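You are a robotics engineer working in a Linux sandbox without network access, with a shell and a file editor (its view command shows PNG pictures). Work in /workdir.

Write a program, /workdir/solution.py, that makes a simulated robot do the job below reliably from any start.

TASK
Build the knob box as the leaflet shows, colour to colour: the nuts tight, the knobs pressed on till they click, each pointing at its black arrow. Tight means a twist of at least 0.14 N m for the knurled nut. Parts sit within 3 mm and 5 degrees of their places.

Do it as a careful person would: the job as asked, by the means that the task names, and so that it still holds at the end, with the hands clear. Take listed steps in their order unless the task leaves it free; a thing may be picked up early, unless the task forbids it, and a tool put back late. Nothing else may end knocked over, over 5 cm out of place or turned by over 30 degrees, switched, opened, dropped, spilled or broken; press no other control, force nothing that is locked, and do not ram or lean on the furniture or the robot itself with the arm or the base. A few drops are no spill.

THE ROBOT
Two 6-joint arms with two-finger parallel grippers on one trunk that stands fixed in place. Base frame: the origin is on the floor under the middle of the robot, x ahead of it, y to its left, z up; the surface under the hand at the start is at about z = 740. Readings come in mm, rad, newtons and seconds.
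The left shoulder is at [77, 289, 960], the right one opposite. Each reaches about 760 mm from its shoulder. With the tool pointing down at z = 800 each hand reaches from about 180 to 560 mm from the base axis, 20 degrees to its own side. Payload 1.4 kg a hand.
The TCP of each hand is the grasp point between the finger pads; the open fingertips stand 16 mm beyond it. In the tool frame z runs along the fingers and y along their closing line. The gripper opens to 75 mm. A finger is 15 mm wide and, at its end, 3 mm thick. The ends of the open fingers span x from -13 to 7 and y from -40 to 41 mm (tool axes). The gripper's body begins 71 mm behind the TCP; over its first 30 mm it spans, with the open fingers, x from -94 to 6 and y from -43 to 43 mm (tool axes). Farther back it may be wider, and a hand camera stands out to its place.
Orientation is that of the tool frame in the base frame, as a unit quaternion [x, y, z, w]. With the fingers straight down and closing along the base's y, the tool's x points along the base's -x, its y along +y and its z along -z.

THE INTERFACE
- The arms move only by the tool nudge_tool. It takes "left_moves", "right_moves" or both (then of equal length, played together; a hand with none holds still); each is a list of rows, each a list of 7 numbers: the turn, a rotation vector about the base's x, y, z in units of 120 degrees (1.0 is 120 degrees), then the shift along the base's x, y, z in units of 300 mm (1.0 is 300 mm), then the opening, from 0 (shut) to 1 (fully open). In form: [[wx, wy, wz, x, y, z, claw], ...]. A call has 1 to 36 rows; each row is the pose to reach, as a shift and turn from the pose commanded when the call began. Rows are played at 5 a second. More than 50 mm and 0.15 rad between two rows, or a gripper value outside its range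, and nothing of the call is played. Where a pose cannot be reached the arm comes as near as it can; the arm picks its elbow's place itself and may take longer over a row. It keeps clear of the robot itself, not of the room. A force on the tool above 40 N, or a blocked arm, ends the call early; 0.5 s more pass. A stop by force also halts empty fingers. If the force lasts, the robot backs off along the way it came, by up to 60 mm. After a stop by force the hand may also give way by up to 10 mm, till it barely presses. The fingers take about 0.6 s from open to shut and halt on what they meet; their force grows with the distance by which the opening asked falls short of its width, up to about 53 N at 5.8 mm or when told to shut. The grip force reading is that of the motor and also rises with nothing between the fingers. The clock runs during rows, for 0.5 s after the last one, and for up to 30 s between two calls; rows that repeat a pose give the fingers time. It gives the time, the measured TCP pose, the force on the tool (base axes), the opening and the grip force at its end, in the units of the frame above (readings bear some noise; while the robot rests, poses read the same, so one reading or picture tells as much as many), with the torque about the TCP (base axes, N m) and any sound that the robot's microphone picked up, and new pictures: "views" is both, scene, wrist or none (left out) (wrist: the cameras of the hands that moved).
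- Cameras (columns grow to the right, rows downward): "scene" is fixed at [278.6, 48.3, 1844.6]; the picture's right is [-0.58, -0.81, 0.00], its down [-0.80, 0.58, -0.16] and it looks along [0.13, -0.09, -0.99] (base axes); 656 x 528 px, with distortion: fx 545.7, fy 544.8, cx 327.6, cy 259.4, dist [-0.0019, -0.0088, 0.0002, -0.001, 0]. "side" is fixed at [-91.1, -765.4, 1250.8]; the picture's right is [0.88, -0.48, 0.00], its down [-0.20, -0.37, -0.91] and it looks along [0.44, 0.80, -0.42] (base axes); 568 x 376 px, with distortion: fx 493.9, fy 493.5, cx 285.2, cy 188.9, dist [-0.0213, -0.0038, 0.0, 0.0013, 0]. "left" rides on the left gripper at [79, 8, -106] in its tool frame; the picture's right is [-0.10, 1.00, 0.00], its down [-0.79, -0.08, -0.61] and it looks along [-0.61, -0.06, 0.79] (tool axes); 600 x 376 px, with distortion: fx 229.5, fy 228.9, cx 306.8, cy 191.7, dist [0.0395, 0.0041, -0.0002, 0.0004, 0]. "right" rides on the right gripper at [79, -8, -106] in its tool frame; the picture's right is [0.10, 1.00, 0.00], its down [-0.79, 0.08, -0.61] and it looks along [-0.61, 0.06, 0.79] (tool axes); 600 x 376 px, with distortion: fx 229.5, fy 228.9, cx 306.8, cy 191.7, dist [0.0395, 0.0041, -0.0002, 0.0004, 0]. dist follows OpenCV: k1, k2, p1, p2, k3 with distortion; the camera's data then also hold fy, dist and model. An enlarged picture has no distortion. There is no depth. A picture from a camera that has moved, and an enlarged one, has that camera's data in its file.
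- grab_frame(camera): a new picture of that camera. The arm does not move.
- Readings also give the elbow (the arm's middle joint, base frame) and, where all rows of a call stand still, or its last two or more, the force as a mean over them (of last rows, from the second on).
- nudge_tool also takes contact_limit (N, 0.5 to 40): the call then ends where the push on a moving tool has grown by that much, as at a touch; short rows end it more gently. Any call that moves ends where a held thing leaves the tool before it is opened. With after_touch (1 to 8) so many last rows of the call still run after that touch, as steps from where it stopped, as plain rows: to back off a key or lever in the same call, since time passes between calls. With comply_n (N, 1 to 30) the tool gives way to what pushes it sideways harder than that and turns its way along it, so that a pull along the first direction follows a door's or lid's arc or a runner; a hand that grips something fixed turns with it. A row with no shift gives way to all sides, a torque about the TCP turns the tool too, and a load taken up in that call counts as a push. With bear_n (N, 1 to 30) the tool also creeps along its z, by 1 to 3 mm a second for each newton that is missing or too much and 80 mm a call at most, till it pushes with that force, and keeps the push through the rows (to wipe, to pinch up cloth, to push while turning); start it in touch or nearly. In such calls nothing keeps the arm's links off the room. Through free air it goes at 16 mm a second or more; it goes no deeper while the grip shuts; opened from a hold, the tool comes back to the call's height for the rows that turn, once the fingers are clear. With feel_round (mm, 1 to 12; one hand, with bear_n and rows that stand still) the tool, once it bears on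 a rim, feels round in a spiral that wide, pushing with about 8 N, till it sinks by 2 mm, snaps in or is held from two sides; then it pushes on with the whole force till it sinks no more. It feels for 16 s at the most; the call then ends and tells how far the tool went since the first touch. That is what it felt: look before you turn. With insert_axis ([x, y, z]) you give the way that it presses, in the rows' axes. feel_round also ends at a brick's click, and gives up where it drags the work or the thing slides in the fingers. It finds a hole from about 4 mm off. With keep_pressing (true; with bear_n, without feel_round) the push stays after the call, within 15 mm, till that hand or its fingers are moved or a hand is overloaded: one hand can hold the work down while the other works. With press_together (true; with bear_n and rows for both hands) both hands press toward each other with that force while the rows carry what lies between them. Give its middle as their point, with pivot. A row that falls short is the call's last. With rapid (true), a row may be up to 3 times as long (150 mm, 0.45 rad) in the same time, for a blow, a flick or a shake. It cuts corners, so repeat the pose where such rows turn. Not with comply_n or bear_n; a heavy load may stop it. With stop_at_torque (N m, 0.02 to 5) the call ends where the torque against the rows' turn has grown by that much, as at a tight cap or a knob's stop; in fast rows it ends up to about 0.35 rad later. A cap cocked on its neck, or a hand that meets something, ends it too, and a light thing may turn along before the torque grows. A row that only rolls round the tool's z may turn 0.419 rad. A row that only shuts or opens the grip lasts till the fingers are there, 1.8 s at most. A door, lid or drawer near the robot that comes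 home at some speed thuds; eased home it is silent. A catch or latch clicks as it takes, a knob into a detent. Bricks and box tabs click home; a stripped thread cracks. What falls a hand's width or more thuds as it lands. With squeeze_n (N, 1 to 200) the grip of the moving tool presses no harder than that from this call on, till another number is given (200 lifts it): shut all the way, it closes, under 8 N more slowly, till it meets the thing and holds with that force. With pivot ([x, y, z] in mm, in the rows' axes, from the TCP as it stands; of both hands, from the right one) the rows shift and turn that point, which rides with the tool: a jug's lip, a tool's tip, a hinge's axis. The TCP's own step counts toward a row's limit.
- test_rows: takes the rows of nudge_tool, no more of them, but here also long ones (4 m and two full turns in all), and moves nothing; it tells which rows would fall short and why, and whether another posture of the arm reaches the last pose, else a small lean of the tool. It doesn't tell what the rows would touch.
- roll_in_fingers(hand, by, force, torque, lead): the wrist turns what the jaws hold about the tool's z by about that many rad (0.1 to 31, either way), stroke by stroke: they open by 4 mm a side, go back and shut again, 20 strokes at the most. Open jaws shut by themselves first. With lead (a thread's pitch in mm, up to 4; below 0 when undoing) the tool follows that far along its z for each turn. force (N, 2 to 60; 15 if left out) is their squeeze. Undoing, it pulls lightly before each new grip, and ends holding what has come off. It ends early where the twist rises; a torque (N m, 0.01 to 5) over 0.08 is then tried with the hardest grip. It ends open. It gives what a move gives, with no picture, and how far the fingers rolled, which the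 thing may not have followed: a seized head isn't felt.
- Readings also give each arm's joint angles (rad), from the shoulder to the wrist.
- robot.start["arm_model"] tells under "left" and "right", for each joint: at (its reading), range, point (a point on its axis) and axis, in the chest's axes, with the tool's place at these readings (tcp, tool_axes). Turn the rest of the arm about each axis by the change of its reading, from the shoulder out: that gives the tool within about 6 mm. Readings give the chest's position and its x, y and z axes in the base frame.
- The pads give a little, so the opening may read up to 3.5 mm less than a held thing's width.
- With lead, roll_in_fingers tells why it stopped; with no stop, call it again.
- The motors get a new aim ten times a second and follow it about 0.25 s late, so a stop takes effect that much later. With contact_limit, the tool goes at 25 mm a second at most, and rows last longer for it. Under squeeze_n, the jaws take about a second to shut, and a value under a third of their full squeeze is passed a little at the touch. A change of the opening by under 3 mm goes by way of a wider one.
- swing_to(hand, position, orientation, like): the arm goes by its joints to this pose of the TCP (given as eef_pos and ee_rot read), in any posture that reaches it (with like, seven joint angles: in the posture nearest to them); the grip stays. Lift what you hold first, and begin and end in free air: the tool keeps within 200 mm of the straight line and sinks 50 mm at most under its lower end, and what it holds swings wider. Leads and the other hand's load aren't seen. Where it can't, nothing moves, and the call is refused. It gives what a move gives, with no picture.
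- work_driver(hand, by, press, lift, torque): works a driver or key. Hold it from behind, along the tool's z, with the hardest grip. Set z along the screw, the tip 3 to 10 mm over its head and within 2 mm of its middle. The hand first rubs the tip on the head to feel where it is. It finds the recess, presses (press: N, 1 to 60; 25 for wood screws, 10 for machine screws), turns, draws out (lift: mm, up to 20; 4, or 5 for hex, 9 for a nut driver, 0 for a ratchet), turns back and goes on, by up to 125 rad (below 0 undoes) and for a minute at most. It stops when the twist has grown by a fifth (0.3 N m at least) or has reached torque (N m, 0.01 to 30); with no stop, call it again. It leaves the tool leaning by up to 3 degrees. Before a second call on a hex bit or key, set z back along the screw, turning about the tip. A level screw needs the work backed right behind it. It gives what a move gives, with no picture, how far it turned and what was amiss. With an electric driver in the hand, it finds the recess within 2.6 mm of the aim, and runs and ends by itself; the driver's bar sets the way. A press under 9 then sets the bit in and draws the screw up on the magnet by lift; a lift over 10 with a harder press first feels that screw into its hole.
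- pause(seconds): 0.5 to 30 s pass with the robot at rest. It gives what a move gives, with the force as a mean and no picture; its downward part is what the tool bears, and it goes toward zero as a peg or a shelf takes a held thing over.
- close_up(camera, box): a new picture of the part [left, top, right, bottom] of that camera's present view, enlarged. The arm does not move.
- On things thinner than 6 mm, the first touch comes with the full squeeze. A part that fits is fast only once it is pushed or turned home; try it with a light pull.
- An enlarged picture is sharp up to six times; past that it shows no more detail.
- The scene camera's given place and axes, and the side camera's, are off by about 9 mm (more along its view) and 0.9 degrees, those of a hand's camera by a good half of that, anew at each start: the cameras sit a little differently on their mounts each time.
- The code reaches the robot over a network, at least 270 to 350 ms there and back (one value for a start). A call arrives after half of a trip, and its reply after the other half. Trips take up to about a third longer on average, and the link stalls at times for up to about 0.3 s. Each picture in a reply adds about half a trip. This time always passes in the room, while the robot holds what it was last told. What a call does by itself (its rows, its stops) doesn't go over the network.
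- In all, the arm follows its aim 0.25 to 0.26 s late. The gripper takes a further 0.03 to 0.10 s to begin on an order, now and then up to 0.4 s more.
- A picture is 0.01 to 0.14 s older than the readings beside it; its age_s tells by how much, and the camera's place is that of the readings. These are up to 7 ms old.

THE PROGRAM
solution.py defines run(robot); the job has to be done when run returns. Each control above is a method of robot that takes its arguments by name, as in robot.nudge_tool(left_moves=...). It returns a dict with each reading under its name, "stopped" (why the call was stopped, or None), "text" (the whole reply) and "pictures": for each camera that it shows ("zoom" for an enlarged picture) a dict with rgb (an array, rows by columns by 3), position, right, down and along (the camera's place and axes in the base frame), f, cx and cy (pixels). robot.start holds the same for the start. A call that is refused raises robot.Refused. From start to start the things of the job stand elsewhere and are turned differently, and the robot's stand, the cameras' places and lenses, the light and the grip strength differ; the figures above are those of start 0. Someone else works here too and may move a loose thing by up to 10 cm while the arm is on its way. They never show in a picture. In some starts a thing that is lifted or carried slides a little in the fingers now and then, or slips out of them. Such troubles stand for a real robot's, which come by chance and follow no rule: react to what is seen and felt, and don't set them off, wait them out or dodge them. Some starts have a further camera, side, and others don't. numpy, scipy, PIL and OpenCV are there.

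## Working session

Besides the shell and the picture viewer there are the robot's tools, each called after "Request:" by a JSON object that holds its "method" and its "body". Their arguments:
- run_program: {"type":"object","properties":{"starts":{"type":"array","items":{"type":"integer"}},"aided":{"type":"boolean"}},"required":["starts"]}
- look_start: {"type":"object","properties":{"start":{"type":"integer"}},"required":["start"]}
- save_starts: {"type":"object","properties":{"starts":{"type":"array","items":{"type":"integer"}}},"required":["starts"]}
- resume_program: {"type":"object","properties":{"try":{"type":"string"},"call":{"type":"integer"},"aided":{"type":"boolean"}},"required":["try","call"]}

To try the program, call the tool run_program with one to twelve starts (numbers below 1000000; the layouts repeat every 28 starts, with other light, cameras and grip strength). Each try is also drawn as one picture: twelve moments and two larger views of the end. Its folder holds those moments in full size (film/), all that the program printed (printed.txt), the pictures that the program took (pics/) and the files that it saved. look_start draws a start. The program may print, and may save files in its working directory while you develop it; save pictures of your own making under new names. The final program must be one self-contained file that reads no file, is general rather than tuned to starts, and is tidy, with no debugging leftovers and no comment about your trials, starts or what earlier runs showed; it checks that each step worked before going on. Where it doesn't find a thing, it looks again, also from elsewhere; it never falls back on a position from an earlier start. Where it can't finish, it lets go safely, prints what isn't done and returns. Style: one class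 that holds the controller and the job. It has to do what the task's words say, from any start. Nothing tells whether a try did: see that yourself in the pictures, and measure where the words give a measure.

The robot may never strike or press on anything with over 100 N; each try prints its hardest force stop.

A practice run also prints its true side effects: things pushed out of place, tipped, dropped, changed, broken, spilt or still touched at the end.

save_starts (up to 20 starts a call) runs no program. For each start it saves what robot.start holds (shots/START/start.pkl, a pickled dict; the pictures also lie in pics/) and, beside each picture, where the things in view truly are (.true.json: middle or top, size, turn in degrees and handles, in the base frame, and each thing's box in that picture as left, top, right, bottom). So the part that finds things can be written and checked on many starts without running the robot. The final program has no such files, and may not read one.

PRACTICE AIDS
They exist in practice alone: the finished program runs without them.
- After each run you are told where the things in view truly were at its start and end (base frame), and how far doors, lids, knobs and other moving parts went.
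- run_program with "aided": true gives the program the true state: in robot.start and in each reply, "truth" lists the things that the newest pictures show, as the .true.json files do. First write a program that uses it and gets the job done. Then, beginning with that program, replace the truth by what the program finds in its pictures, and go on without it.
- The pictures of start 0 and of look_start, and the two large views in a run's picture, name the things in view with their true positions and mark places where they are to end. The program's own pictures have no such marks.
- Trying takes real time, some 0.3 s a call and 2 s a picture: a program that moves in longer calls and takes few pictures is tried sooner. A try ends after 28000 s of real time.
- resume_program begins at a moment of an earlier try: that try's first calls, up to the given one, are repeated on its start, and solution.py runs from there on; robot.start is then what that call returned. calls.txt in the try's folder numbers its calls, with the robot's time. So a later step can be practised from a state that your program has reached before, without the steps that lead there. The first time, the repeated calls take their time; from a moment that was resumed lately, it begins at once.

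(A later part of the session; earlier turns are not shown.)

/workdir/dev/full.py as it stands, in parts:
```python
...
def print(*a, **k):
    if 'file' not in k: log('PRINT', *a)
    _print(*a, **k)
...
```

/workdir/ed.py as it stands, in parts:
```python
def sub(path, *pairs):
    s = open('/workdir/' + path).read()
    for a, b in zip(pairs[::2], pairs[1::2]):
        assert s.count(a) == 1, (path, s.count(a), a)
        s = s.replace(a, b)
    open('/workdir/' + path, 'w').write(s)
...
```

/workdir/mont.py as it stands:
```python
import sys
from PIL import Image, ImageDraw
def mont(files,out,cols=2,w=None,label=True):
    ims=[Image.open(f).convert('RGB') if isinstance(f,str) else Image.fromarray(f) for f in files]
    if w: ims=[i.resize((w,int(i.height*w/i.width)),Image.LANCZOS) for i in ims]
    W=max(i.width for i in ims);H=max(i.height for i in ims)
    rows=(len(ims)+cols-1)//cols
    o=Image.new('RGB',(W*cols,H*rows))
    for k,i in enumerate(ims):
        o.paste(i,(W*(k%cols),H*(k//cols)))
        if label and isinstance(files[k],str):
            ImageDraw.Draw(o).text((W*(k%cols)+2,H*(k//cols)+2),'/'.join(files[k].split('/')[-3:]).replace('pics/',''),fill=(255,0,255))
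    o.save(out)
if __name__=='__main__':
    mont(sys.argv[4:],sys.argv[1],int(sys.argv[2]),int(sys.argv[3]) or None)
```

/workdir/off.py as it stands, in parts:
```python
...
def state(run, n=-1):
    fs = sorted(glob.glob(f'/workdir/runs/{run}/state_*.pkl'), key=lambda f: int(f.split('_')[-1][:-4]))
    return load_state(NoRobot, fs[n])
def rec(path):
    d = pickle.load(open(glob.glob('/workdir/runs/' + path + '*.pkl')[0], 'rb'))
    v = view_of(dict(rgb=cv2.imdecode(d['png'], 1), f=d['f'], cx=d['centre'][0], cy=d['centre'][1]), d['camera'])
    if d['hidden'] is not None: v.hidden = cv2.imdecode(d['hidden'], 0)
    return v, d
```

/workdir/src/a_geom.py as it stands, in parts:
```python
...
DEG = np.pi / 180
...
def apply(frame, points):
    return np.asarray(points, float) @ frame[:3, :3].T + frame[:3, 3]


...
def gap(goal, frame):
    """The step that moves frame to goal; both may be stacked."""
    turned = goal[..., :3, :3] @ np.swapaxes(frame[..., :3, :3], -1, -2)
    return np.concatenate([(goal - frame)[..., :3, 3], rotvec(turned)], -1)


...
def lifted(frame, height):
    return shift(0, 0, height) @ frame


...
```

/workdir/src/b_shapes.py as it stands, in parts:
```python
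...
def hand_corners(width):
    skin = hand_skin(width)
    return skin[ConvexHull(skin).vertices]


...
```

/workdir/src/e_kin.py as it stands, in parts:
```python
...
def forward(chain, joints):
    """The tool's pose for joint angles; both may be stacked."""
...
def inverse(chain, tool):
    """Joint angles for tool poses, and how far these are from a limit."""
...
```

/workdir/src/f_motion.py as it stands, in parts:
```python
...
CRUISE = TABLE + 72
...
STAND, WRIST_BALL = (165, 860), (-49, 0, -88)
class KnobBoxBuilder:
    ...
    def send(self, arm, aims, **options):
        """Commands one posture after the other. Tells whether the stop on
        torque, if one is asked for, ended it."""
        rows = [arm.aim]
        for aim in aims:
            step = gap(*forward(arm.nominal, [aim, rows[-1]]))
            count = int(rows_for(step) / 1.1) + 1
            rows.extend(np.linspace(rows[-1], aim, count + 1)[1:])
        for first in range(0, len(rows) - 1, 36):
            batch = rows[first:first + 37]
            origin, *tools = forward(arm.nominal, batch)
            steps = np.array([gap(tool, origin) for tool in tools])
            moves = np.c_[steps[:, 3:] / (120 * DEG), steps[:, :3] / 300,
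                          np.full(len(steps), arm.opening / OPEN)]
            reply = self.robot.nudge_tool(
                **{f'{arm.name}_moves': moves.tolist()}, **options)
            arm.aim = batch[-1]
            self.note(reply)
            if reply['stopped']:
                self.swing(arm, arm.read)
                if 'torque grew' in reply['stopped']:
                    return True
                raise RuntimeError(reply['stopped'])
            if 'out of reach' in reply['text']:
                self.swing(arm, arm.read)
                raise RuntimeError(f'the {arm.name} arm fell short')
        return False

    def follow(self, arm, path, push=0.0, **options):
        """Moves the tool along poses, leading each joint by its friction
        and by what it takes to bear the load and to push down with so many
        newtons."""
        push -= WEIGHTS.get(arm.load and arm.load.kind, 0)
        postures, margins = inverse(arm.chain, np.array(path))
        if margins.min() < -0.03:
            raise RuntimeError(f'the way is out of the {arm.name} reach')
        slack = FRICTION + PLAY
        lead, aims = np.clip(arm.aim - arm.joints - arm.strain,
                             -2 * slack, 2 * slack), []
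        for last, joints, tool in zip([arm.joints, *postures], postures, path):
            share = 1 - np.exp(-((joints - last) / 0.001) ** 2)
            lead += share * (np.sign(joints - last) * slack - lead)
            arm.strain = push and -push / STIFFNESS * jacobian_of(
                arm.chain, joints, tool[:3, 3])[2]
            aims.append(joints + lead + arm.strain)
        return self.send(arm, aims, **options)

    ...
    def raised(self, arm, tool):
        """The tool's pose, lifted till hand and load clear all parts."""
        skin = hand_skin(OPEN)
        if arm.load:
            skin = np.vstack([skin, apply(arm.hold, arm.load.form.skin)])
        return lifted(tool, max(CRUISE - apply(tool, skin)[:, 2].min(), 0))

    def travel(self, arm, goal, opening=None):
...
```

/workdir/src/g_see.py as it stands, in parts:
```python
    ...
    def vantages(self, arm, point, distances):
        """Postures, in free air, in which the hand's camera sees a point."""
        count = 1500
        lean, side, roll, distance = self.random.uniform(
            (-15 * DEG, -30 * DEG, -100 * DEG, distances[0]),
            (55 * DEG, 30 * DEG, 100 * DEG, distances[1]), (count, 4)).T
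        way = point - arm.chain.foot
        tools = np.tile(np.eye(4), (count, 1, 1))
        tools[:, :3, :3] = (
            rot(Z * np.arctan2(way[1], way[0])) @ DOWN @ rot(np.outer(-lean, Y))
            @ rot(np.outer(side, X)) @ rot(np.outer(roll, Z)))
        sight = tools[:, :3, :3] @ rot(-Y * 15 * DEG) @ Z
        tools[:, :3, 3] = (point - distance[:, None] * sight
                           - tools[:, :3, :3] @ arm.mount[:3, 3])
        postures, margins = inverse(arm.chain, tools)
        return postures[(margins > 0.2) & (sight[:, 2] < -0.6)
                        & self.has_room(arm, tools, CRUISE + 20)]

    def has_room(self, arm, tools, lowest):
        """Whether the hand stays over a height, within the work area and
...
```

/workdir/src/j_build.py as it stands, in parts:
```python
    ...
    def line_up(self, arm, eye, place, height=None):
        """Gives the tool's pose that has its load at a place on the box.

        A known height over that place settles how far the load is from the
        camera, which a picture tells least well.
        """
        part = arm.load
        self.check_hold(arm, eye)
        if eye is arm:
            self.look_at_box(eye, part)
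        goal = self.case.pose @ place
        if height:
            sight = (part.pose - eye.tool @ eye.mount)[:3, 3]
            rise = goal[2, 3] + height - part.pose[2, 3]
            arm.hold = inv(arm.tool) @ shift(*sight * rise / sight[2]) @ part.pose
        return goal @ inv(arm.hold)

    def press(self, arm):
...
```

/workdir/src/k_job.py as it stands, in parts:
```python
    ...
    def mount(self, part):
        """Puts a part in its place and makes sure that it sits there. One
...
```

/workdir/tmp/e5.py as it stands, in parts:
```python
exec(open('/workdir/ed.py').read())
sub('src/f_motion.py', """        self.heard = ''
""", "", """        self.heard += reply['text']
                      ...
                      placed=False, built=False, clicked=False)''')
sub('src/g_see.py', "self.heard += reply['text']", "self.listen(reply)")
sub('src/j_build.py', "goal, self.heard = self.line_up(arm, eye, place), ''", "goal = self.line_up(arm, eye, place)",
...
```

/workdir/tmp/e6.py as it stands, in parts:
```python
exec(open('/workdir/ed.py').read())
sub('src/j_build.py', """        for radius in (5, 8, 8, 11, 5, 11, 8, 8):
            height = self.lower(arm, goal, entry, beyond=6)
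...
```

```bash
cd /workdir && sed -n 1,32p src/k_job.py; cat dry.py lg ed.py off.py; ls; ls tries 2>/dev/null | tail -30
```

```text
    # ------------------------------------------------------------ the job

    def survey_all(self):
        """Finds all that isn't in the box yet, and shares out the nuts."""
        for part in self.parts:
            if part.placed:
                part.pose = None
        self.survey([part for part in self.parts if not part.placed])
        nuts = [nut for nut in self.nuts if not nut.placed]
        poses = sorted((nut.pose for nut in nuts),
                       key=lambda p: np.inf if p is None else -p[1, 3])
        for nut, frame in zip(nuts, poses):
            nut.pose = frame

    def site_case(self):
        """Stands the case flat on the table, where the hands work best."""
        if self.case.pose is None:
            raise RuntimeError('the case is not found')
        skin = apply(self.case.pose, self.case.form.skin)
        if (is_near(self.case.pose, SITE, 40, 12)
                and self.floor(skin, 4).max() == TABLE):
            return
        for part in self.parts[1:]:
            if part.pose is not None and distance_to(
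                    self.case.form, SITE, apply(part.pose, part.form.skin)) < 28:
                self.relocate(part)
        self.relocate(self.case, [SITE])

    def prepare_case(self):
        self.site_case()
        self.calibrate(self.case, 3)
exec(open('/workdir/off.py').read())
def pick(self, part, goals):
    m = self.plan(part, goals); OUT.append(f"{part.name.replace('yellow','y').replace('green','g').replace('blue','b').replace('red','r').replace(' ','')}:{m.arm.name[0]}{m.grasp.lean}" + ('P' if m.grasp.width == 31 else '') + ('' if m.final else '>')); return m
def put_down(self, arm, frame): CUR[0].pose = frame
def bring(self, part, goals, f=KnobBoxBuilder.bring): CUR[0] = part; return f(self, part, goals)
def fit_in(self, part): self.bring(part, [self.seat_of(part) @ turn(Z * s * DEG) for s in range(0, 360, 60 if part.kind == 'nut' else 360)])
def pull_nearer(self, part): OUT.append('PULL'); part.pose = shift(-20, 0, 0) @ part.pose
for f in (pick, put_down, bring, fit_in, pull_nearer): setattr(KnobBoxBuilder, f.__name__, f)
KnobBoxBuilder.sits_right = lambda *a: True; CUR = [0]
import json
for n in sys.argv[1:]:
    NoRobot.start = pickle.load(open(f'/workdir/shots/{n}/start.pkl', 'rb')); b = DEV.b = KnobBoxBuilder(NoRobot); OUT = []; t0 = time.process_time()
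    tr = {}
    for f in glob.glob(f'/workdir/shots/{n}/**/*.true.json', recursive=True):
        d = json.load(open(f))
        for t in (d if isinstance(d, list) else d.get('things', d.get('truth'))): tr[(t['name'], tuple(t['centre']))] = t
    nuts = iter(b.nuts); G = {}
    for t in sorted(tr.values(), key=lambda t: -t['centre'][1]):
        k = kind_of(t)
        if k: p = next(nuts) if k == 'nut' else [p for p in [b.board, *b.parts] if p.kind == k and t['name'].startswith(p.colour)][0]; G[p.name] = truth_poses(t); p.pose = G[p.name][0]
    if b.panel.pose is None: b.panel.pose = b.board.pose @ shift(0, -12, 17)
    b.board.pose = levelled(b.panel.pose) @ shift(0, 12, 0); b.board.pose[2, 3] = TABLE
    for p in b.parts:
        p.clicked = True
        if p.name in G and p is not b.panel: p.pose = min(G[p.name], key=lambda f: abs(b.hover_of(p, f)))
    for p in b.parts[1:]:
        try:
            if p.pose is None: OUT.append(p.name + '?'); b.add_to_box(p); continue
            b.mount(p)
            if p.kind == 'nut': a, f, l = b.sweep_for(p); b.add_to_box(p); n == '0' and print(a.name, (f - l) / DEG)
        except RuntimeError as e: OUT.append(f'!!{e}'); b.add_to_box(p)
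    print(n, ' '.join(OUT), '%.0fs' % (time.process_time() - t0), flush=True)
#!/bin/sh
# lg RUN [cols]
cat runs/$1*/log.txt | sed 's/  */ /g; s/\[ /[/g; s/ \]/]/g' | cut -c1-${2:-260}
def sub(path, *pairs):
    s = open('/workdir/' + path).read()
    for a, b in zip(pairs[::2], pairs[1::2]):
        assert s.count(a) == 1, (path, s.count(a), a)
        s = s.replace(a, b)
    open('/workdir/' + path, 'w').write(s)
def method(path, name, text):
    """Replaces (or with text '' removes) a def by name."""
    import re
    s = open('/workdir/' + path).read()
    m = re.search(r'^( *)def ' + name + r'\(', s, re.M); assert m, name
    ind = len(m.group(1)); e = re.compile(r'\n+(?= {0,%d}\S)' % ind).search(s, m.end())
    end = e.start() + 1 if e else len(s)
    if not text and e: end = e.end()
    open('/workdir/' + path, 'w').write(s[:m.start()] + text.lstrip('\n') + s[end:])
import sys, os, glob, pickle
os.makedirs('/workdir/tmp/off', exist_ok=True); os.chdir('/workdir/tmp/off')
exec(compile(''.join(open(f).read() for f in sorted(glob.glob('/workdir/src/*.py')) + ['/workdir/dev/harness.py']), 'all.py', 'exec'))
class NoRobot:
    class Refused(Exception): pass
    start = {}
def state(run, n=-1):
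    fs = sorted(glob.glob(f'/workdir/runs/{run}/state_*.pkl'), key=lambda f: int(f.split('_')[-1][:-4]))
    return load_state(NoRobot, fs[n])
def rec(path):
    d = pickle.load(open(glob.glob('/workdir/runs/' + path + '*.pkl')[0], 'rb'))
    v = view_of(dict(rgb=cv2.imdecode(d['png'], 1), f=d['f'], cx=d['centre'][0], cy=d['centre'][1]), d['camera'])
    if d['hidden'] is not None: v.hidden = cv2.imdecode(d['hidden'], 0)
    return v, d
build.sh
dev
dry.py
ed.py
lg
mk
mont.py
off.py
pics
runs
shots
solution.py
src
start0
surv.py
tmp
```

```bash
cd /workdir && ls runs | tail -30; ./lg 032_start74 230 | grep -n "fell short" | head; ./lg 032_start74 230 | grep -B28 -A12 "fell short" | head -70
```

```text
025_start15
025_start2
025_start7
025_start8
026_start8
027_start8
028_start11
028_start15
028_start3
028_start6
029_start56
029_start60
029_start61
029_start63
029_start65
029_start70
030_start70
031_start56
031_start63
031_start70
032_start58
032_start62
032_start64
032_start66
032_start68
032_start69
032_start72
032_start73
032_start74
032_start75
206:[251 440] ERR nudge the left arm fell short
208:[251 440] PRINT Mishap: the left arm fell short
[215 391] grip left (0, 30) 7.3 F [1.4 0.4 5.]
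[216 396] travel left [344.3 32. 808.9] miss [0.3 -0.7 0.3 0. -0. -0.2]
[217 396] find 0217_179 yellow pot s0.84 m0.93 n215 t0.43 d [-0.6 1.6 0.7 0.5 -0.7 0.5] [343.5 32.3 777.3] yaw-89.2 tilt0.8 0.2s
[218 396] find 0218_180 case s0.83 m1.01 n848 t0.45 d [0.5 -1.1 0.3 0.2 0.4 -0.] [341.9 0.7 740.2] yaw-89.9 tilt0.5 0.7s
[218 396] line_up [-1.8 3.3 28.6 0.4 -0.6 0.7]
[228 408] lower [-1.8 3.3 28.6] (-0.8 2.4 z20.8 F1) (-0.8 2.4 z16.8 F0) (0.2 1.2 z13.7 F-0) (0.8 -0.2 z10.9 F-0) (-0.7 0.2 z7.8 F0) (-0.5 -0.9 z5.6 F0) (-0.2 -1.3 z4.3 F2) (0.3 0.3 z2.1 F0) (-0.4 -0.3 z0.2 F5) (0.1 0.1 z0.1 F7) ro
[230 410] grip left (25.3,) 25.5 F [0.5 -0.5 0.6]
[232 411] find 0232_181 case s0.81 m0.98 n813 t0.45 d [0.4 0.6 0.6 0.2 0.2 0.1] [342.4 1.3 740.9] yaw-89.9 tilt0.3 0.7s
[233 411] find 0233_182 yellow pot s0.86 m1.05 n247 t0.42 d [0.3 0. 0.1 0.3 -0.8 -1.] [345.7 29.3 749.5] yaw-90.8 tilt0.9 0.2s
[233 411] SEAT yellow pot True [0.3 0. 0.1 0.3 -0.8 -1.] TRUE [-0.5 -0.1 -1. -1.] tilt 0
[234 414] STATE mount yellow pot real 650s cpu 87s
[234 414] STEP mount green pot
[234 414] site_case 
[234 414] fit_in green pot
[234 414] pick green pot 
[234 414] plan green pot left lean 0 w 9 final True [345.5 -26.7 749.5] yaw-89.9 tilt0.0
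[236 420] travel left [403.2 321.3 824.6] miss [2.2 0.3 1.5 -0.3 -0.2 -0.]
[237 420] find 0237_183 green pot s0.88 m1.06 n285 t0.50 d [-1.8 1.2 -1.9 0.3 0.5 -0.1] [401.3 322.5 747.2] yaw-56.9 tilt0.9 0.2s
[237 420] plan green pot left lean 0 w 9 final True [345.5 -26.7 749.5] yaw-89.9 tilt0.0
[239 424] grip left (15,) 15.0 F [-0.5 -0.3 1.2]
[242 427] lower [-1. 0.9 3.3] (-2.4 1.2 z0.8 F2) (-2.2 1.2 z0.6 F3) (-1.9 -0.0 z0.4 F5) rot [0.3 -0.4 0.2]
[243 428] grip left (0, 30) 7.3 F [-2.2 0.1 4.5]
[244 433] travel left [344.3 -25.5 809.1] miss [1.6 1.6 -0.4 0.5 -0.5 -0.1]
[245 433] find 0245_184 green pot s0.77 m0.81 n194 t0.31 d [5.1 -1.8 -5.4 -7.5 -14.3 6.3] [348.7 -30.3 773.1] yaw-83.5 tilt16.0 0.2s
[245 433] find 0245_185 green pot s0.78 m0.82 n195 t0.31 d [5.1 -1.8 -5.4 -7.5 -14.3 6.3] [348.8 -30.4 773.] yaw-83.5 tilt16.0 0.4s
[246 433] find 0246_186 case s0.84 m0.98 n973 t0.41 d [-1.2 -0.9 -0.2 -0.2 0.7 -0.1] [341.3 0.3 740.8] yaw-89.9 tilt0.7 0.9s
[246 433] line_up [-4.7 2.3 23.2 -8. -13.9 6.4]
[250 440] NOTE nudge_tool ['left hand out of reach, approached as far as the arm can: row 1 (row 1: joint 4 at its end (1 is at the shoulder); short by 6.0 mm and 0.035 rad)']
[251 440] ERR nudge the left arm fell short
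[251 440] lower [-4.7 2.3 23.2] (-4.1 0.9 z13.8 F0) (-0.3 -3.4 z12.1 F1) (-1.7 1.7 z6.6 F-1) rot [2.2 4.1 -0.1]
[251 440] PRINT Mishap: the left arm fell short
[251 440] withdraw 
[252 442] ERR travel the way is out of the left reach
[252 442] PRINT Mishap: the way is out of the left reach
[252 442] withdraw 
[253 443] ERR travel the way is out of the left reach
[253 443] PRINT Mishap: the way is out of the left reach
[253 443] withdraw 
[254 444] ERR travel the way is out of the left reach
[254 444] PRINT Mishap: the way is out of the left reach
[254 444] withdraw 
[255 445] ERR travel the way is out of the left reach
[255 445] PRINT Mishap: the way is out of the left reach
```

```bash
cd /workdir && for s in 64 66 72; do ./lg 032_start$s 420 | grep -B7 -A2 "NOTE.*robot's body" | head -12; echo; done; grep -l "robot's body" runs/*/log.txt
```

```text
[108 255] travel left [287.9 -42.1 875.6] miss [0.6 -0.4 1.2 -0.1 -0.2 0.]
[109 255] find 0109_138 case s0.83 m1.13 n934 t0.49 d [-2.2 -0.6 2.7 0.3 0.8 -0.6] [339.8 -1.6 742.7] yaw-90.6 tilt0.9 1.1s
[110 261] travel left [210. 330. 960.] miss [-0.9 0.6 -1. -0.4 0.3 0.]
[111 264] travel right [303.2 -34.7 886.3] miss [-0.4 1.1 2.9 0.2 -0.3 0.1]
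[112 264] find 0112_139 case s0.83 m1.12 n947 t0.47 d [-1.2 1.8 -0.3 0.9 0.8 0.4] [340.6 -0.4 739.9] yaw-89.6 tilt1.2 1.3s
[113 271] travel right [284.6 -120.9 882.1] miss [-1. 1. -1.6 -0.2 0.3 -0.1]
[114 271] find 0114_140 case s0.81 m1.13 n934 t0.51 d [0.6 0.8 -0.9 0.2 0.1 0.] [342.3 -0.9 739.2] yaw-90.0 tilt0.3 0.9s
[115 277] NOTE nudge_tool ["right hand out of reach, approached as far as the arm can: row 16 (row 16: the arm would meet the robot's body; short by 7.0 mm and 0.157 rad)"]
[116 278] ERR travel the right arm fell short
[116 278] PRINT Mishap: the right arm fell short

[118 249] travel left [247.3 63.4 872.5] miss [-0.1 -0.5 -0.8 0.2 0.1 0.1]
[119 249] find 0119_124 case s0.78 m1.16 n797 t0.47 d [-0.2 -0.3 2. -0.2 0.8 0.] [335.3 -2.3 741.9] yaw-89.5 tilt0.9 1.4s
[120 255] travel left [210. 330. 960.] miss [0.6 0.5 2.3 0.1 -0.7 -0.2]
[121 258] travel right [310.8 -11.8 873.3] miss [0.6 3.1 0.6 0.2 -0.4 0.3]
[122 258] find 0122_125 case s0.84 m1.17 n909 t0.47 d [0.3 2.4 1. 0.6 0.8 0.1] [335.7 0.5 741.] yaw-89.5 tilt1.1 1.7s
[123 266] travel right [223.8 -75.2 887.7] miss [1.8 -1.9 -2.2 -0.4 0. -0.2]
[124 266] find 0124_126 case s0.82 m1.18 n856 t0.50 d [-1.4 2.2 1.8 0.1 0.5 -0.4] [333.8 0.6 741.7] yaw-89.9 tilt0.8 1.2s
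[125 271] NOTE nudge_tool ["right hand out of reach, approached as far as the arm can: row 13 (row 13: the arm would meet the robot's body; short by 5.0 mm and 0.14 rad)"]
[125 271] REFUSED swing_to it found no way there; nothing moved
[126 271] ERR travel the right arm fell short

[118 258] travel left [310. 127. 899.3] miss [1.5 -0.2 3. -0.1 -0.6 -0.2]
[119 258] find 0119_142 case s0.78 m1.10 n938 t0.48 d [-0.5 -0.8 -2.6 -0.1 -0.2 0.3] [341.6 -0.3 737.4] yaw-89.8 tilt0.1 0.7s
[120 266] travel left [210. 330. 960.] miss [1.7 -1.3 -0.5 -0.1 0.1 0.1]
[121 269] travel right [309.8 -18. 884.9] miss [-0.9 1.8 3.1 0.3 -0.2 0.2]
[122 269] find 0122_143 case s0.81 m1.10 n951 t0.46 d [-1.1 2.1 -0.5 0.5 1. 0.2] [340.8 2.2 739.5] yaw-89.8 tilt1.3 1.1s
[123 276] travel right [273.1 -112. 873.9] miss [-0.4 -0.3 -1. -0. 0. 0.1]
[124 276] find 0124_144 case s0.80 m1.11 n934 t0.50 d [-0.4 1. -1.1 0.2 0. -0.1] [341.2 1.7 738.9] yaw-90.2 tilt0.4 0.9s
[125 282] NOTE nudge_tool ["right hand out of reach, approached as far as the arm can: row 16 (row 16: the arm would meet the robot's body; short by 7.0 mm and 0.175 rad)"]
[125 282] REFUSED swing_to it found no way there; nothing moved
[126 282] ERR travel the right arm fell short

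runs/007_start3/log.txt
runs/023_start0/log.txt
runs/023_start4/log.txt
runs/023_start7/log.txt
runs/025_start7/log.txt
runs/032_start64/log.txt
runs/032_start66/log.txt
runs/032_start72/log.txt
```

```bash
cd /workdir && ls runs/032_start64 | head -30; sed -n 113,117p runs/032_start64/calls.txt | cut -c1-600; for r in 023_start0 023_start4 023_start7 025_start7; do ./lg $r 300 | grep -B3 "NOTE.*robot's body" | head -8; echo; done
```

```text
calls.txt
film
film.png
log.txt
ov
pics
printed.txt
solution.py
state_10.pkl
state_150.pkl
state_176.pkl
state_203.pkl
state_254.pkl
state_318.pkl
state_39.pkl
state_56.pkl
sv
113 270.7 s nudge_tool
114 271.0 s close_up
115 276.8 s nudge_tool
116 277.8 s swing_to
117 281.2 s nudge_tool
[137 271] travel left [253. -146.6 812.7] miss [1.6 0.4 -4.3 0.1 -0.4 -0.1]
[138 271] find 0138_148 case s0.83 m1.15 n994 d [-2.7 -2.7 2. 0.6 -0.3 -0.1] [250.1 -121.8 744.2] yaw90.4 tilt0.6 0.4s
[138 271] plan case left lean 0 idx 66 final True [310. 0. 740.] yaw-90.0 tilt0.0
[139 274] NOTE nudge_tool ["left hand out of reach, approached as far as the arm can: row 3 (row 3: the arm would meet the robot's body; short by 5.0 mm and 0.0 rad)"]
[140 275] NOTE nudge_tool ["left hand out of reach, approached as far as the arm can: row 1 (row 1: the arm would meet the robot's body; short by 8.0 mm and 0.0 rad)"]
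[141 276] NOTE nudge_tool ["left hand out of reach, approached as far as the arm can: row 1 (row 1: the arm would meet the robot's body; short by 8.0 mm and 0.0 rad)"]
[142 277] NOTE nudge_tool ["left hand out of reach, approached as far as the arm can: row 1 (row 1: the arm would meet the robot's body; short by 8.0 mm and 0.0 rad)"]
--

[289 528] travel left [308.7 -78.7 810.3] miss [0.6 0.3 1. 0.3 -0.1 -0.1]
[290 528] find 0290_221 blue pot s0.85 m0.84 n195 d [-0.7 0.1 0.7 -0.4 -1.1 -0.1] [310.4 -78.4 777.8] yaw-89.0 tilt0.6 0.2s
[291 528] find 0291_222 case s0.75 m0.86 n902 d [-0.8 -2.4 -0.8 -0.8 -0.1 -0.1] [306.5 3.6 740.7] yaw-89.2 tilt0.3 0.5s
[293 532] NOTE nudge_tool ["left hand out of reach, approached as far as the arm can: row 1 (row 1: the arm would meet the robot's body; short by 3.0 mm and 0.0 rad)"]
[294 533] NOTE nudge_tool ["left hand out of reach, approached as far as the arm can: row 1 (row 1: the arm would meet the robot's body; short by 4.0 mm and 0.0 rad)"]
[295 534] NOTE nudge_tool ["left hand out of reach, approached as far as the arm can: row 1 (row 1: the arm would meet the robot's body; short by 4.0 mm and 0.0 rad)"]
[296 536] NOTE nudge_tool ["left hand out of reach, approached as far as the arm can: row 1 (row 1: the arm would meet the robot's body; short by 4.0 mm and 0.0 rad)"]
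[297 537] NOTE nudge_tool ["left hand out of reach, approached as far as the arm can: row 1 (row 1: the arm would meet the robot's body; short by 4.0 mm and 0.0 rad)"]

[403 578] lower [-0.1 -0.5 1.4] rot [0. 0.2 -0.1]
[404 580] grip left (0,) 30.0 F [-0.8 -0.1 1.4]
[404 580] put_down left 
[405 584] NOTE nudge_tool ["left hand out of reach, approached as far as the arm can: row 15 (row 15: the arm would meet the robot's body; short by 13.0 mm and 0.017 rad)"]
[406 585] NOTE swing_to ['stops so far: 1', "stopped (left hand): the arm was blocked (hand on the robot's body); the commanded pose is now the measured one"]
--
[409 589] NOTE nudge_tool ['stops so far: 1']
[410 590] NOTE nudge_tool ['stops so far: 1']

[149 252] find 0149_129 case s0.80 m1.13 n972 d [-2.1 -2.2 0.7 -0.3 0.9 -0.4] [318.6 25. 740.7] yaw-89.0 tilt0.9 2.9s
[150 261] travel left [249.5 130.9 877.3] miss [-1.9 0. -2.1 0.5 0.1 -0.4]
[151 261] find 0151_130 case s0.79 m1.13 n935 d [0.1 1.4 -1. 0.4 0.1 0.4] [319. 28.9 739.] yaw-88.3 tilt0.4 1.2s
[152 267] NOTE nudge_tool ["left hand out of reach, approached as far as the arm can: row 16 (row 16: the arm would meet the robot's body; short by 5.0 mm and 0.14 rad)"]
```

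```bash
cd /workdir && export OMP_NUM_THREADS=1 OPENBLAS_NUM_THREADS=1 && cat > tmp/van.py <<'EOF'
exec(open('/workdir/off.py').read())
for run, names in (('032_start64', ('0112_139', '0114_140')), ('032_start66', ('0122_125', '0124_126')), ('032_start72', ('0122_143', '0124_144'))):
    b = state(run); arm = b.arms[1]
    tools = [rec(run + '/ov/' + n)[0].camera @ inv(arm.mount) for n in names]
    used = [inverse(arm.chain, t)[0] for t in tools]
    postures = b.vantages(arm, np.array([340, 0, 740.]), (240, 330))
    apart = norm(postures[:, None] - used, axis=2).min(axis=1); q = postures[apart.argmax()]
    print(run, used[1] / DEG, q / DEG)
    for s in np.linspace(0, 1, 11):
        T = b.raised(arm, forward(arm.chain, used[1] + s * (q - used[1])))
        P = apply(T, np.vstack([hand_corners(40), WRIST_BALL])); d = np.hypot(np.maximum(P[:, 0] - STAND[0], 0), np.maximum(P[:, 2] - STAND[1], 0))
        print('  %.1f' % s, T[:3, 3], 'ball %.0f' % d[-1], 'min %.0f' % d[:-1].min(), P[d[:-1].argmin()], 'xmin %.0f' % P[:, 0].min())
EOF
python3 tmp/van.py
```

```text
032_start64 [  35.7  -24.4  160.5    7.1   72.  -101.4] [ 64.8  -6.8 147.7  12.4 119.1 106.4]
  0.0 [ 285.6 -121.9  883.7] ball 106 min 39 [ 174.3 -121.2  897.5] xmin 169
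  0.1 [ 278.4 -127.8  872.3] ball 106 min 48 [175.5 -99.  906.5] xmin 169
  0.2 [ 268.  -130.3  863.3] ball 106 min 54 [ 211.1 -171.   887.5] xmin 177
  0.3 [ 255.9 -128.5  856.7] ball 106 min 39 [ 193.2 -154.   886.7] xmin 190
  0.4 [ 243.9 -122.1  852.3] ball 106 min 20 [ 160.6 -225.   880.1] xmin 148
  0.5 [ 233.5 -111.2  850. ] ball 106 min 18 [ 126.4 -188.9  878.1] xmin 110
  0.6 [226.  -96.7 849.5] ball 105 min 18 [ 122.3 -178.8  877.6] xmin 83
  0.7 [222.3 -79.7 851. ] ball 104 min 17 [ 100.6 -132.6  877.3] xmin 70
  0.8 [222.6 -61.8 854.6] ball 102 min 21 [ 91.5 -82.3 881.2] xmin 69
  0.9 [226.5 -44.4 860.6] ball 100 min 22 [181.5 -84.1 874.1] xmin 73
  1.0 [233.3 -28.9 869.2] ball 98 min 22 [179.2 -57.2 877.3] xmin 88
032_start66 [ 52.1 -29.3 162.9   4.5 101.9 104.1] [ 65.9  29.7  80.9  72.  117.7 101.5]
  0.0 [222.  -73.3 889.9] ball 100 min 34 [ 168.3 -103.1  893.6] xmin 81
  0.1 [229.1 -59.8 897.7] ball 117 min 46 [175.9 -89.7 905.1] xmin 90
  0.2 [235.6 -46.  904.3] ball 132 min 58 [182.9 -75.8 915.4] xmin 98
  0.3 [241.2 -32.3 909.8] ball 145 min 69 [189.2 -61.7 924.5] xmin 104
  0.4 [246.  -18.6 914.2] ball 156 min 77 [235.8 -26.7 889.7] xmin 110
  0.5 [249.8  -5.2 917.4] ball 165 min 82 [239.4 -15.4 893.9] xmin 114
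  0.6 [252.6   7.7 919.5] ball 172 min 85 [242.   -4.6 897.1] xmin 116
  0.7 [254.3  19.9 920.6] ball 177 min 88 [243.8   5.6 899.4] xmin 118
  0.8 [255.   31.3 920.6] ball 180 min 90 [244.7  15.  900.8] xmin 118
  0.9 [254.7  41.7 919.7] ball 181 min 90 [244.6  23.6 901.5] xmin 117
  1.0 [253.4  51.  917.9] ball 180 min 89 [243.7  31.  901.4] xmin 114
032_start72 [ 42.  -25.8 163.1   2.3  74.4 -96. ] [ 56.5 -13.9 154.9   2.5 109.2 102.4]
  0.0 [ 273.5 -111.6  874.9] ball 93 min 29 [ 162.3 -111.1  889.3] xmin 157
  0.1 [ 268.9 -119.9  865.6] ball 95 min 40 [165.8 -91.7 899.8] xmin 159
  0.2 [ 261.2 -124.6  857.9] ball 97 min 44 [ 204.  -166.1  880. ] xmin 169
  0.3 [ 252.  -125.   852.1] ball 99 min 31 [ 188.8 -152.   879.8] xmin 185
  0.4 [ 242.8 -120.9  848.5] ball 101 min 8 [ 159.2 -225.5  868.1] xmin 147
  0.5 [ 235.2 -112.6  847. ] ball 103 min 7 [ 127.8 -192.4  867.3] xmin 111
  0.6 [ 230.5 -101.   847.7] ball 104 min 7 [ 126.6 -185.4  867.3] xmin 87
  0.7 [229.6 -87.3 850.6] ball 105 min 11 [ 107.8 -142.6  871.2] xmin 77
  0.8 [232.9 -73.1 855.7] ball 105 min 21 [102.1 -96.3 880.9] xmin 79
  0.9 [240.3 -59.9 862.8] ball 105 min 31 [ 186.3 -106.5  882.6] xmin 88
  1.0 [251.  -49.3 871.7] ball 105 min 36 [187.1 -82.9 888. ] xmin 109
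```

```bash
cd /workdir && export OMP_NUM_THREADS=1 OPENBLAS_NUM_THREADS=1 && python3 - <<'EOF'
from ed import *
sub('src/f_motion.py',
'''        """The tool's pose, lifted till hand and load clear all parts."""
''', '''        """The tool's pose, lifted till hand and load clear all parts and
        the robot's stand."""
''',
'''        return lifted(tool, max(CRUISE - apply(tool, skin)[:, 2].min(), 0))
''', '''        x, _, z = apply(tool, skin).T
        floor = np.interp(x - STAND[0], (10, 40), (STAND[1] + 35, CRUISE))
        return lifted(tool, max((floor - z).max(), 0))
''',
'''        for aim in aims:
            step = gap(''', '''        for aim in np.clip(aims, *(arm.nominal.limits + (0.01, -0.01)).T):
            step = gap(''',
'''        if margins.min() < -0.03:''', '''        if margins.min() < -0.35:''')
sub('src/g_see.py',
'''        return postures[(margins > 0.2) & (sight[:, 2] < -0.6)
                        & self.has_room(arm, tools, CRUISE + 20)]
''', '''        # However the hand rolls, its camera has to pass the robot's trunk.
        hubs = tools[:, 0, 3] + tools[:, 0, 2] * arm.mount[2, 3]
        return postures[(margins > 0.2) & (sight[:, 2] < -0.6) & (hubs > 210)
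                        & self.has_room(arm, tools, CRUISE + 20)]
''')
sub('src/j_build.py',
'''        return goal @ inv(arm.hold)
''', '''        goal = goal @ inv(arm.hold)
        if inverse(arm.chain, goal)[1] < -0.08:
            raise RuntimeError(f'the {part.name} has turned in the fingers')
        return goal
''')
EOF
cat > tmp/van2.py <<'EOF'
exec(open('/workdir/off.py').read())
b = state('032_start64')
print(b.arms[0].nominal.limits / DEG)
for arm in b.arms:
    for pt, d in (((345, 0, 740), (240, 330)), ((315, 30, 740), (240, 330)), ((345, 50 * arm.side, 775), (280, 360)), ((520, 0, 757), (240, 330)), ((600, 100, 757), (240, 330)), ((220, 100 * arm.side, 755), (200, 260)), ((200, 300 * arm.side, 755), (200, 260)), ((260, 0, 755), (200, 260))):
        q = b.vantages(arm, np.array(pt, float), d); print(arm.name, pt, len(q), q.std(0) / DEG if len(q) else '')
EOF
python3 tmp/van2.py
```

```text
[[-148.  173.]
 [ -88.  118.]
 [   2.  175.]
 [ -88.   88.]
 [   2.  178.]
 [-118.  118.]]
left (345, 0, 740) 611 [15.5 15.7 23.6 19.9 18.9 55.5]
left (315, 30, 740) 641 [15.9 15.8 21.5 17.3 17.3 53.2]
left (345, 50, 775) 477 [18.  15.5 18.7 13.5 17.9 52.4]
left (520, 0, 757) 515 [12.9 12.2 23.3 20.8 20.3 57.4]
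left (600, 100, 757) 408 [13.1 11.  21.7 19.7 21.2 59.1]
left (220, 100, 755) 340 [13.7 12.9 14.5 11.2 11.6 48.8]
left (200, 300, 755) 248 [22.9  8.9  6.4  5.4 11.9 46.4]
left (260, 0, 755) 436 [10.7 13.8 20.  17.3 13.1 53.5]
right (345, 0, 740) 616 [15.3 15.3 23.1 19.7 18.6 54. ]
right (315, 30, 740) 525 [13.7 15.1 22.3 18.7 16.3 52.8]
right (345, -50, 775) 465 [18.2 14.8 17.7 12.9 18.2 53.3]
right (520, 0, 757) 500 [14.1 11.9 23.8 22.1 21.9 59.5]
right (600, 100, 757) 183 [11.3  8.8 18.1 15.9 20.3 64.9]
right (220, -100, 755) 358 [14.  13.1 15.  10.8 12.  48.8]
right (200, -300, 755) 251 [22.7  9.2  6.3  5.1 12.  45.5]
right (260, 0, 755) 457 [11.5 13.8 19.7 16.8 13.7 54.2]
```

```bash
cd /workdir && grep -h -o "stopped ([a-z]* hand): [^;'\"]*" runs/*/log.txt | sed 's/[0-9.]\+/N/g' | sort | uniq -c | sort -rn | head -20; for f in $(grep -l "left the\|leaves\|slipp\|lost" runs/*/log.txt); do echo "== $f"; grep -B3 "left the\|leaves\|slipp\|lost" $f | grep -v "ERR\|PRINT" | sed 's/  */ /g' | cut -c1-220 | head -8; done | head -120
```

```text
      1 stopped (left hand): the arm was blocked (hand on the robot
== runs/016_start3/log.txt
[256 572] grip left (28,) 28.5 F [-0.9 0.8 0.7]
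[258 581] grip left (0, 8) 20.4 F [ 1.3 -1.5 -0.2]
[258 581] shut [ 0.1 3.1 -4.8] yaw 150 w 20.4 F [ 1.3 -1.5 -0.2] T [-10. -10. 20.] lag [10.6] 
[259 587] NOTE nudge_tool ['stopped in row 27 (left hand): the held thing left the tool; the commanded pose is now the measured one']
--
 ~~~~~~~~~^^^^^^^^^^^^^^^^^^^^^^
 File "solution.py", line 842, in send
 raise RuntimeError(reply['stopped'])
== runs/023_start7/log.txt
[291 434] lower [0.7 0.6 1.4] rot [-0.2 0. 0.2]
[292 436] grip left (0,) 30.0 F [-0.9 0.2 0.8]
[292 436] put_down left 
[293 438] NOTE nudge_tool ['stopped in row 9 (left hand): the held thing left the tool; the commanded pose is now the measured one']
== runs/025_start1/log.txt
[384 626] plan red nut left lean 0 w 21 final True [336.4 82.2 763.4] yaw-29.8 tilt0.0
[387 632] lower [-0.4 0.5 -0.8] (-0.5 0.1 z-2.1 F3) (-0.5 -0.6 z-2.4 F5) rot [-0. -0.2 0.2]
[388 634] grip left (0, 30) 19.5 F [-1. 0.4 4.6]
[389 636] NOTE nudge_tool ['stopped in row 9 (left hand): the held thing left the tool; the commanded pose is now the measured one']
== runs/025_start15/log.txt
[257 449] withdraw 
[258 451] NOTE nudge_tool ['stopped in row 1 (left hand): the held thing left the tool; the commanded pose is now the measured one']
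== runs/025_start7/log.txt
[113 214] travel left [342.7 1.2 787.9] miss [ 22.3 -22.3 21.4 -3.8 -5.3 0.2]
[114 214] find 0114_080 case s0.48 m0.65 n301 d [ 0.2 -1.2 -3.7 -0.8 -1.6 8.5] [320.8 22.7 739.8] yaw-81.7 tilt4.8 0.3s
[114 214] find 0114_081 case s0.70 m0.58 n221 d [ 16.5 6.2 -16.6 -5.8 9.5 -4.2] [337.1 30. 726.9] yaw-95.0 tilt14.7 0.7s
[115 217] NOTE nudge_tool ['stopped in row 5 (left hand): the held thing left the tool; the commanded pose is now the measured one']
== runs/028_start11/log.txt
[467 698] withdraw 
[469 703] NOTE nudge_tool ['stopped in row 11 (left hand): the held thing left the tool; the commanded pose is now the measured one']
--
[1836 2783] withdraw 
[1837 2786] travel right [ 210. -330. 960.] miss [-0.1 -0.2 -0.8 -0.1 0.2 -0.1]
[1839 2791] travel left [586. 67. 780.2] miss [-1.4 -1.9 -0.3 -0.5 0.3 0.1]
[1847 2800] NOTE nudge_tool ['stopped in row 1 (left hand): the held thing left the tool; the commanded pose is now the measured one']
[1848 2801] lower [ 1.4 1.9 15.3] (1.0 1.6 z12.4 F0) (-0.3 1.5 z7.8 F-0) (-2.4 2.0 z3.0 F-1) (1.5 0.7 z1.8 F-1) (1.4 0.1 z1.8 F1) (1.6 0.5 z1.8 F1) (2.2 -0.3 z1.7 F0) rot [3.4 0.6 1.3]
== runs/029_start56/log.txt
[63 127] grip left (0, 30) 7.3 F [-1.1 0.6 4.2]
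[63 127] put_down left 
[64 130] travel left [328.3 220.5 795. ] miss [ 0.7 0.5 0. -0.1 0.2 -0. ]
[65 131] NOTE nudge_tool ['stopped in row 1 (left hand): the held thing left the tool; the commanded pose is now the measured one']
== runs/032_start68/log.txt
[81 158] lower [-0.3 0.6 1.8] (-1.0 1.4 z-0.0 F2) (-1.0 1.0 z-0.3 F2) (-0.9 0.9 z-0.3 F5) rot [-0.6 -0.3 0.1]
[82 160] grip left (0, 30) 7.4 F [-1. 0.8 4.4]
[82 160] put_down left 
[83 164] NOTE nudge_tool ['stopped in row 12 (left hand): the held thing left the tool; the commanded pose is now the measured one']
--
[122 220] settle [-0.2 -0.5 -0.9 -0.3 -0.6 -0.2]
[123 221] grip right (0, 30) 23.2 F [ 0.6 -0.2 1.2]
[123 221] put_down right 
== runs/032_start69/log.txt
[211 426] find 0211_144 green pot s0.81 m0.83 n181 t0.39 d [-0.6 0.1 -0.5 -0.7 0.1 0.4] [344.6 -25.2 775.6] yaw-90.4 tilt0.8 0.2s
[212 426] find 0212_145 case s0.75 m0.91 n793 t0.37 d [-0.9 -0.3 -0. 0. -0.4 -0. ] [341.9 3.2 740.4] yaw-90.6 tilt0.5 0.8s
[212 426] line_up [ 0.1 0.1 26.6 -0.8 -0.1 0.2]
[215 431] NOTE nudge_tool ['stopped in row 1 (left hand): the held thing left the tool; the commanded pose is now the measured one']
[216 432] lower [ 0.1 0.1 26.6] (-2.5 1.7 z17.8 F1) (-1.9 -3.2 z17.8 F-0) rot [ 1. -0. 0.2]
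== runs/032_start72/log.txt
[308 604] grip right (15,) 15.3 F [-0.2 0.1 0.6]
[311 607] lower [-0.5 0.7 3.6] (0.4 1.1 z2.4 F1) (-0.0 -0.0 z-0.0 F3) (0.2 0.2 z-0.1 F5) rot [-0.1 0.4 0.1]
[312 609] grip right (0, 30) 7.3 F [-0.1 0.7 4.4]
[313 612] NOTE nudge_tool ['stopped in row 12 (right hand): the held thing left the tool; the commanded pose is now the measured one']
== runs/032_start74/log.txt
[147 296] grip left (15,) 15.7 F [-0.3 -0.2 0.9]
[149 298] lower [-1.7 1. 2.6] (-1.3 0.1 z0.9 F1) (-1.2 1.7 z0.2 F4) rot [-0.1 0. 0.1]
[150 299] grip left (0, 30) 7.3 F [-1.4 -0.5 2.1]
[151 307] NOTE nudge_tool ['stopped in row 31 (left hand): the held thing left the tool; the commanded pose is now the measured one']
```

```bash
cd /workdir && for s in 58 62 64 66 68 69 72 73 75; do echo "== $s"; ./lg 032_start$s 260 | grep -A60 "DROPPED panel" | grep "DROPPED\|CHECK\|PRINT\|SEAT\|plan panel" | head -7; done; ls runs/032_start58/film
```

```text
== 58
[285 498] DROPPED panel row 14 of 16 [335.8, 16.3, 822.7]
[286 499] PRINT Mishap: dropped
[374 593] CHECK 84 calls BAD front panel [221.0, 333.0, 914.0] t90 off 999; ok red nut [444.0, -154.0, 751.0] t90; BAD front panel [220.0, 333.0, 914.0] t91 off 999; BAD front panel [219.0, 333.0, 914.0] t91 off 999; BAD front panel [219.0, 334.0, 914.0] t91 o
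[376 627] PRINT Mishap: the panel is not seen in its place
[460 719] CHECK 83 calls BAD front panel [214.0, 308.0, 813.0] t141 off 999; ok red nut [444.0, -154.0, 751.0] t90; BAD front panel [215.0, 308.0, 813.0] t141 off 999
[462 754] PRINT Mishap: the panel is not seen in its place
[546 855] CHECK 83 calls BAD front panel [216.0, 308.0, 813.0] t141 off 999; ok red nut [444.0, -154.0, 751.0] t90; BAD front panel [216.0, 308.0, 812.0] t141 off 999; BAD front panel [217.0, 308.0, 812.0] t141 off 999
== 62
[299 560] DROPPED panel row 8 of 16 [363.3, 10.9, 833.1]
[300 560] PRINT Mishap: dropped
[314 568] CHECK 11 calls 
[314 568] plan panel right lean 20 w 58 final True [347. 2.5 764.] yaw-89.6 tilt0.5
[316 586] plan panel right lean 20 w 58 final True [347. 2.5 764.] yaw-89.6 tilt0.5
[345 625] SEAT panel True [-1.5 0.5 1.5 0.4 0.4 -0.1] TRUE [-1. -1. 0. 0.] tilt 0
[356 652] DROPPED red nut row 20 of 22 [351.0, 92.4, 818.2]
== 64
[340 679] DROPPED panel row 6 of 17 [444.0, -39.6, 839.9]
[341 680] PRINT Mishap: dropped
[357 688] CHECK 13 calls ok yellow nut [446.0, -321.0, 748.0] t29
[357 688] plan panel right lean 27 w 58 final True [341.6 -0.9 763.3] yaw-90.1 tilt0.4
[359 707] PRINT Mishap: no hand can get at the panel
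[373 714] CHECK 13 calls ok yellow nut [446.0, -321.0, 748.0] t29
[373 714] plan panel right lean 27 w 58 final True [341.6 -0.9 763.4] yaw-90.1 tilt0.3
== 66
[428 860] DROPPED panel row 6 of 16 [403.6, -22.0, 842.9]
[429 861] PRINT Mishap: dropped
[444 869] CHECK 12 calls 
[444 869] plan panel right lean 20 w 58 final True [324.9 -26.2 764.9] yaw-91.3 tilt1.1
[446 889] plan panel right lean 27 w 58 final True [324.9 -26.2 764.9] yaw-91.3 tilt1.1
[480 947] SEAT panel True [-0. -0. 0.7 0.6 0.3 -0.2] TRUE [0. 0. 0. 1.] tilt 0
[490 971] DROPPED red nut row 8 of 16 [344.3, 69.5, 828.1]
== 68
[421 721] DROPPED panel row 12 of 16 [338.8, 9.2, 825.2]
[422 722] PRINT Mishap: dropped
[453 765] CHECK 28 calls BAD front panel [381.0, -3.0, 760.0] t39 off 80 t29
[453 765] PRINT Mishap: no hand can get at the panel
[482 804] CHECK 28 calls BAD front panel [381.0, -3.0, 760.0] t39 off 80 t29
[482 804] PRINT Mishap: no hand can get at the panel
[511 842] CHECK 28 calls BAD front panel [381.0, -3.0, 760.0] t39 off 80 t29
== 69
[337 635] DROPPED panel row 14 of 17 [348.9, 47.2, 819.5]
[338 636] PRINT Mishap: dropped
[424 736] CHECK 83 calls BAD front panel [352.0, 4.0, 786.0] t45 off 999; ok red nut [451.0, 267.0, 750.0] t49
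[426 775] PRINT Mishap: the panel is not seen in its place
[510 878] CHECK 83 calls BAD front panel [352.0, 4.0, 786.0] t45 off 999; ok red nut [451.0, 267.0, 750.0] t49
[512 917] PRINT Mishap: the panel is not seen in its place
[596 1026] CHECK 83 calls BAD front panel [352.0, 4.0, 786.0] t45 off 999; ok red nut [451.0, 267.0, 750.0] t49
== 72
[380 722] DROPPED panel row 9 of 17 [347.6, 36.2, 835.4]
[381 724] PRINT Mishap: dropped
[397 732] CHECK 13 calls ok red nut [448.0, 371.0, 748.0] t28
[397 732] plan panel right lean 10 w 58 final True [341.3 0.4 763.3] yaw-90.2 tilt0.2
[399 752] plan panel right lean 10 w 58 final True [341.3 0.4 763.3] yaw-90.2 tilt0.2
[429 795] SEAT panel True [-0.8 0.9 1. 0.5 0.6 0.4] TRUE [0. 1. 0. 0.] tilt 0
[437 816] DROPPED red nut row 7 of 17 [382.4, 142.1, 834.0]
== 73
[275 491] DROPPED panel row 12 of 17 [341.0, 6.4, 834.5]
[276 492] PRINT Mishap: dropped
[291 499] CHECK 12 calls ok panel [393.0, -16.0, 755.0] t28; ok red nut [445.0, -265.0, 748.0] t28
[291 499] PRINT Mishap: no hand can get at the panel
[303 499] CHECK 12 calls ok panel [393.0, -16.0, 755.0] t28; ok red nut [445.0, -265.0, 748.0] t28
[303 499] PRINT Mishap: no hand can get at the panel
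[315 499] CHECK 12 calls ok panel [393.0, -16.0, 755.0] t28; ok red nut [445.0, -265.0, 748.0] t28
== 75
[311 521] DROPPED panel row 6 of 15 [384.3, -3.9, 843.2]
[312 522] PRINT Mishap: dropped
[346 555] CHECK 31 calls ok red nut [399.0, -219.0, 749.0] t37
[346 555] plan panel left lean 10 w 58 final True [337.6 -0.3 763.4] yaw-98.8 tilt0.6
[349 568] plan panel left lean 10 w 58 final True [337.6 -0.3 763.4] yaw-98.8 tilt0.6
[379 609] SEAT panel True [-0.1 0.6 0.4 -0.3 0.4 -0.1] TRUE [0. -1. 0. 0.] tilt 0
[390 632] DROPPED red nut row 7 of 17 [401.0, 130.9, 831.2]
00_0s.png
01_41s.png
02_89s.png
03_131s.png
04_189s.png
05_269s.png
06_416s.png
07_574s.png
08_746s.png
09_870s.png
10_1020s.png
11_1140s.png
```

```bash
cd /workdir && python3 mont.py tmp/m.png 2 800 runs/032_start64/film/11* runs/032_start68/film/11* runs/032_start69/film/11* runs/032_start73/film/11* && python3 -c "
from PIL import Image; import glob; print(Image.open(glob.glob('runs/032_start64/film/11*')[0]).size)"; ./lg 032_start64 260 | grep -A14 "DROPPED panel"
```

```text
(640, 400)
[340 679] DROPPED panel row 6 of 17 [444.0, -39.6, 839.9]
[341 680] ERR travel dropped
[341 680] PRINT Mishap: dropped
[341 680] withdraw 
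[342 683] travel left [210. 330. 960.] miss [-0.3 1. -0.7 0.1 0.1 0.1]
[344 688] travel right [210. -330. 960.] miss [0.1 -1.4 0.3 0.1 -0. 0.1]
[344 688] survey 
[357 688] SURVEY case 341 -1 y-90 t0; panel 553 -14 y-92 t7; red nut 481 270 y-0 t1; yellow nut 458 -317 y-90 t29; green nut 607 310 y0 t1; blue nut 608 -364 y0 t1; red knob 603 -243 y-42 t0; yellow knob 518 -147 y-0 t7; green knob 496 -243 y54 t7; blue knob 5
[357 688] CHECK 13 calls ok yellow nut [446.0, -321.0, 748.0] t29
[357 688] site_case 
[357 688] fit_in panel
[357 688] pick panel 
[357 688] plan panel right lean 27 w 58 final True [341.6 -0.9 763.3] yaw-90.1 tilt0.4
[358 707] travel right [550.5 -29. 815.1] miss [-1.7 0.4 -1.6 -0. 0.3 -0.]
[359 707] find 0359_302 panel s0.94 m0.99 n396 t0.41 d [-1.1 0.8 -0.3 -0.5 -3.5 0.] [551.7 -12.7 754.1] yaw-91.7 tilt10.4 0.3s
```

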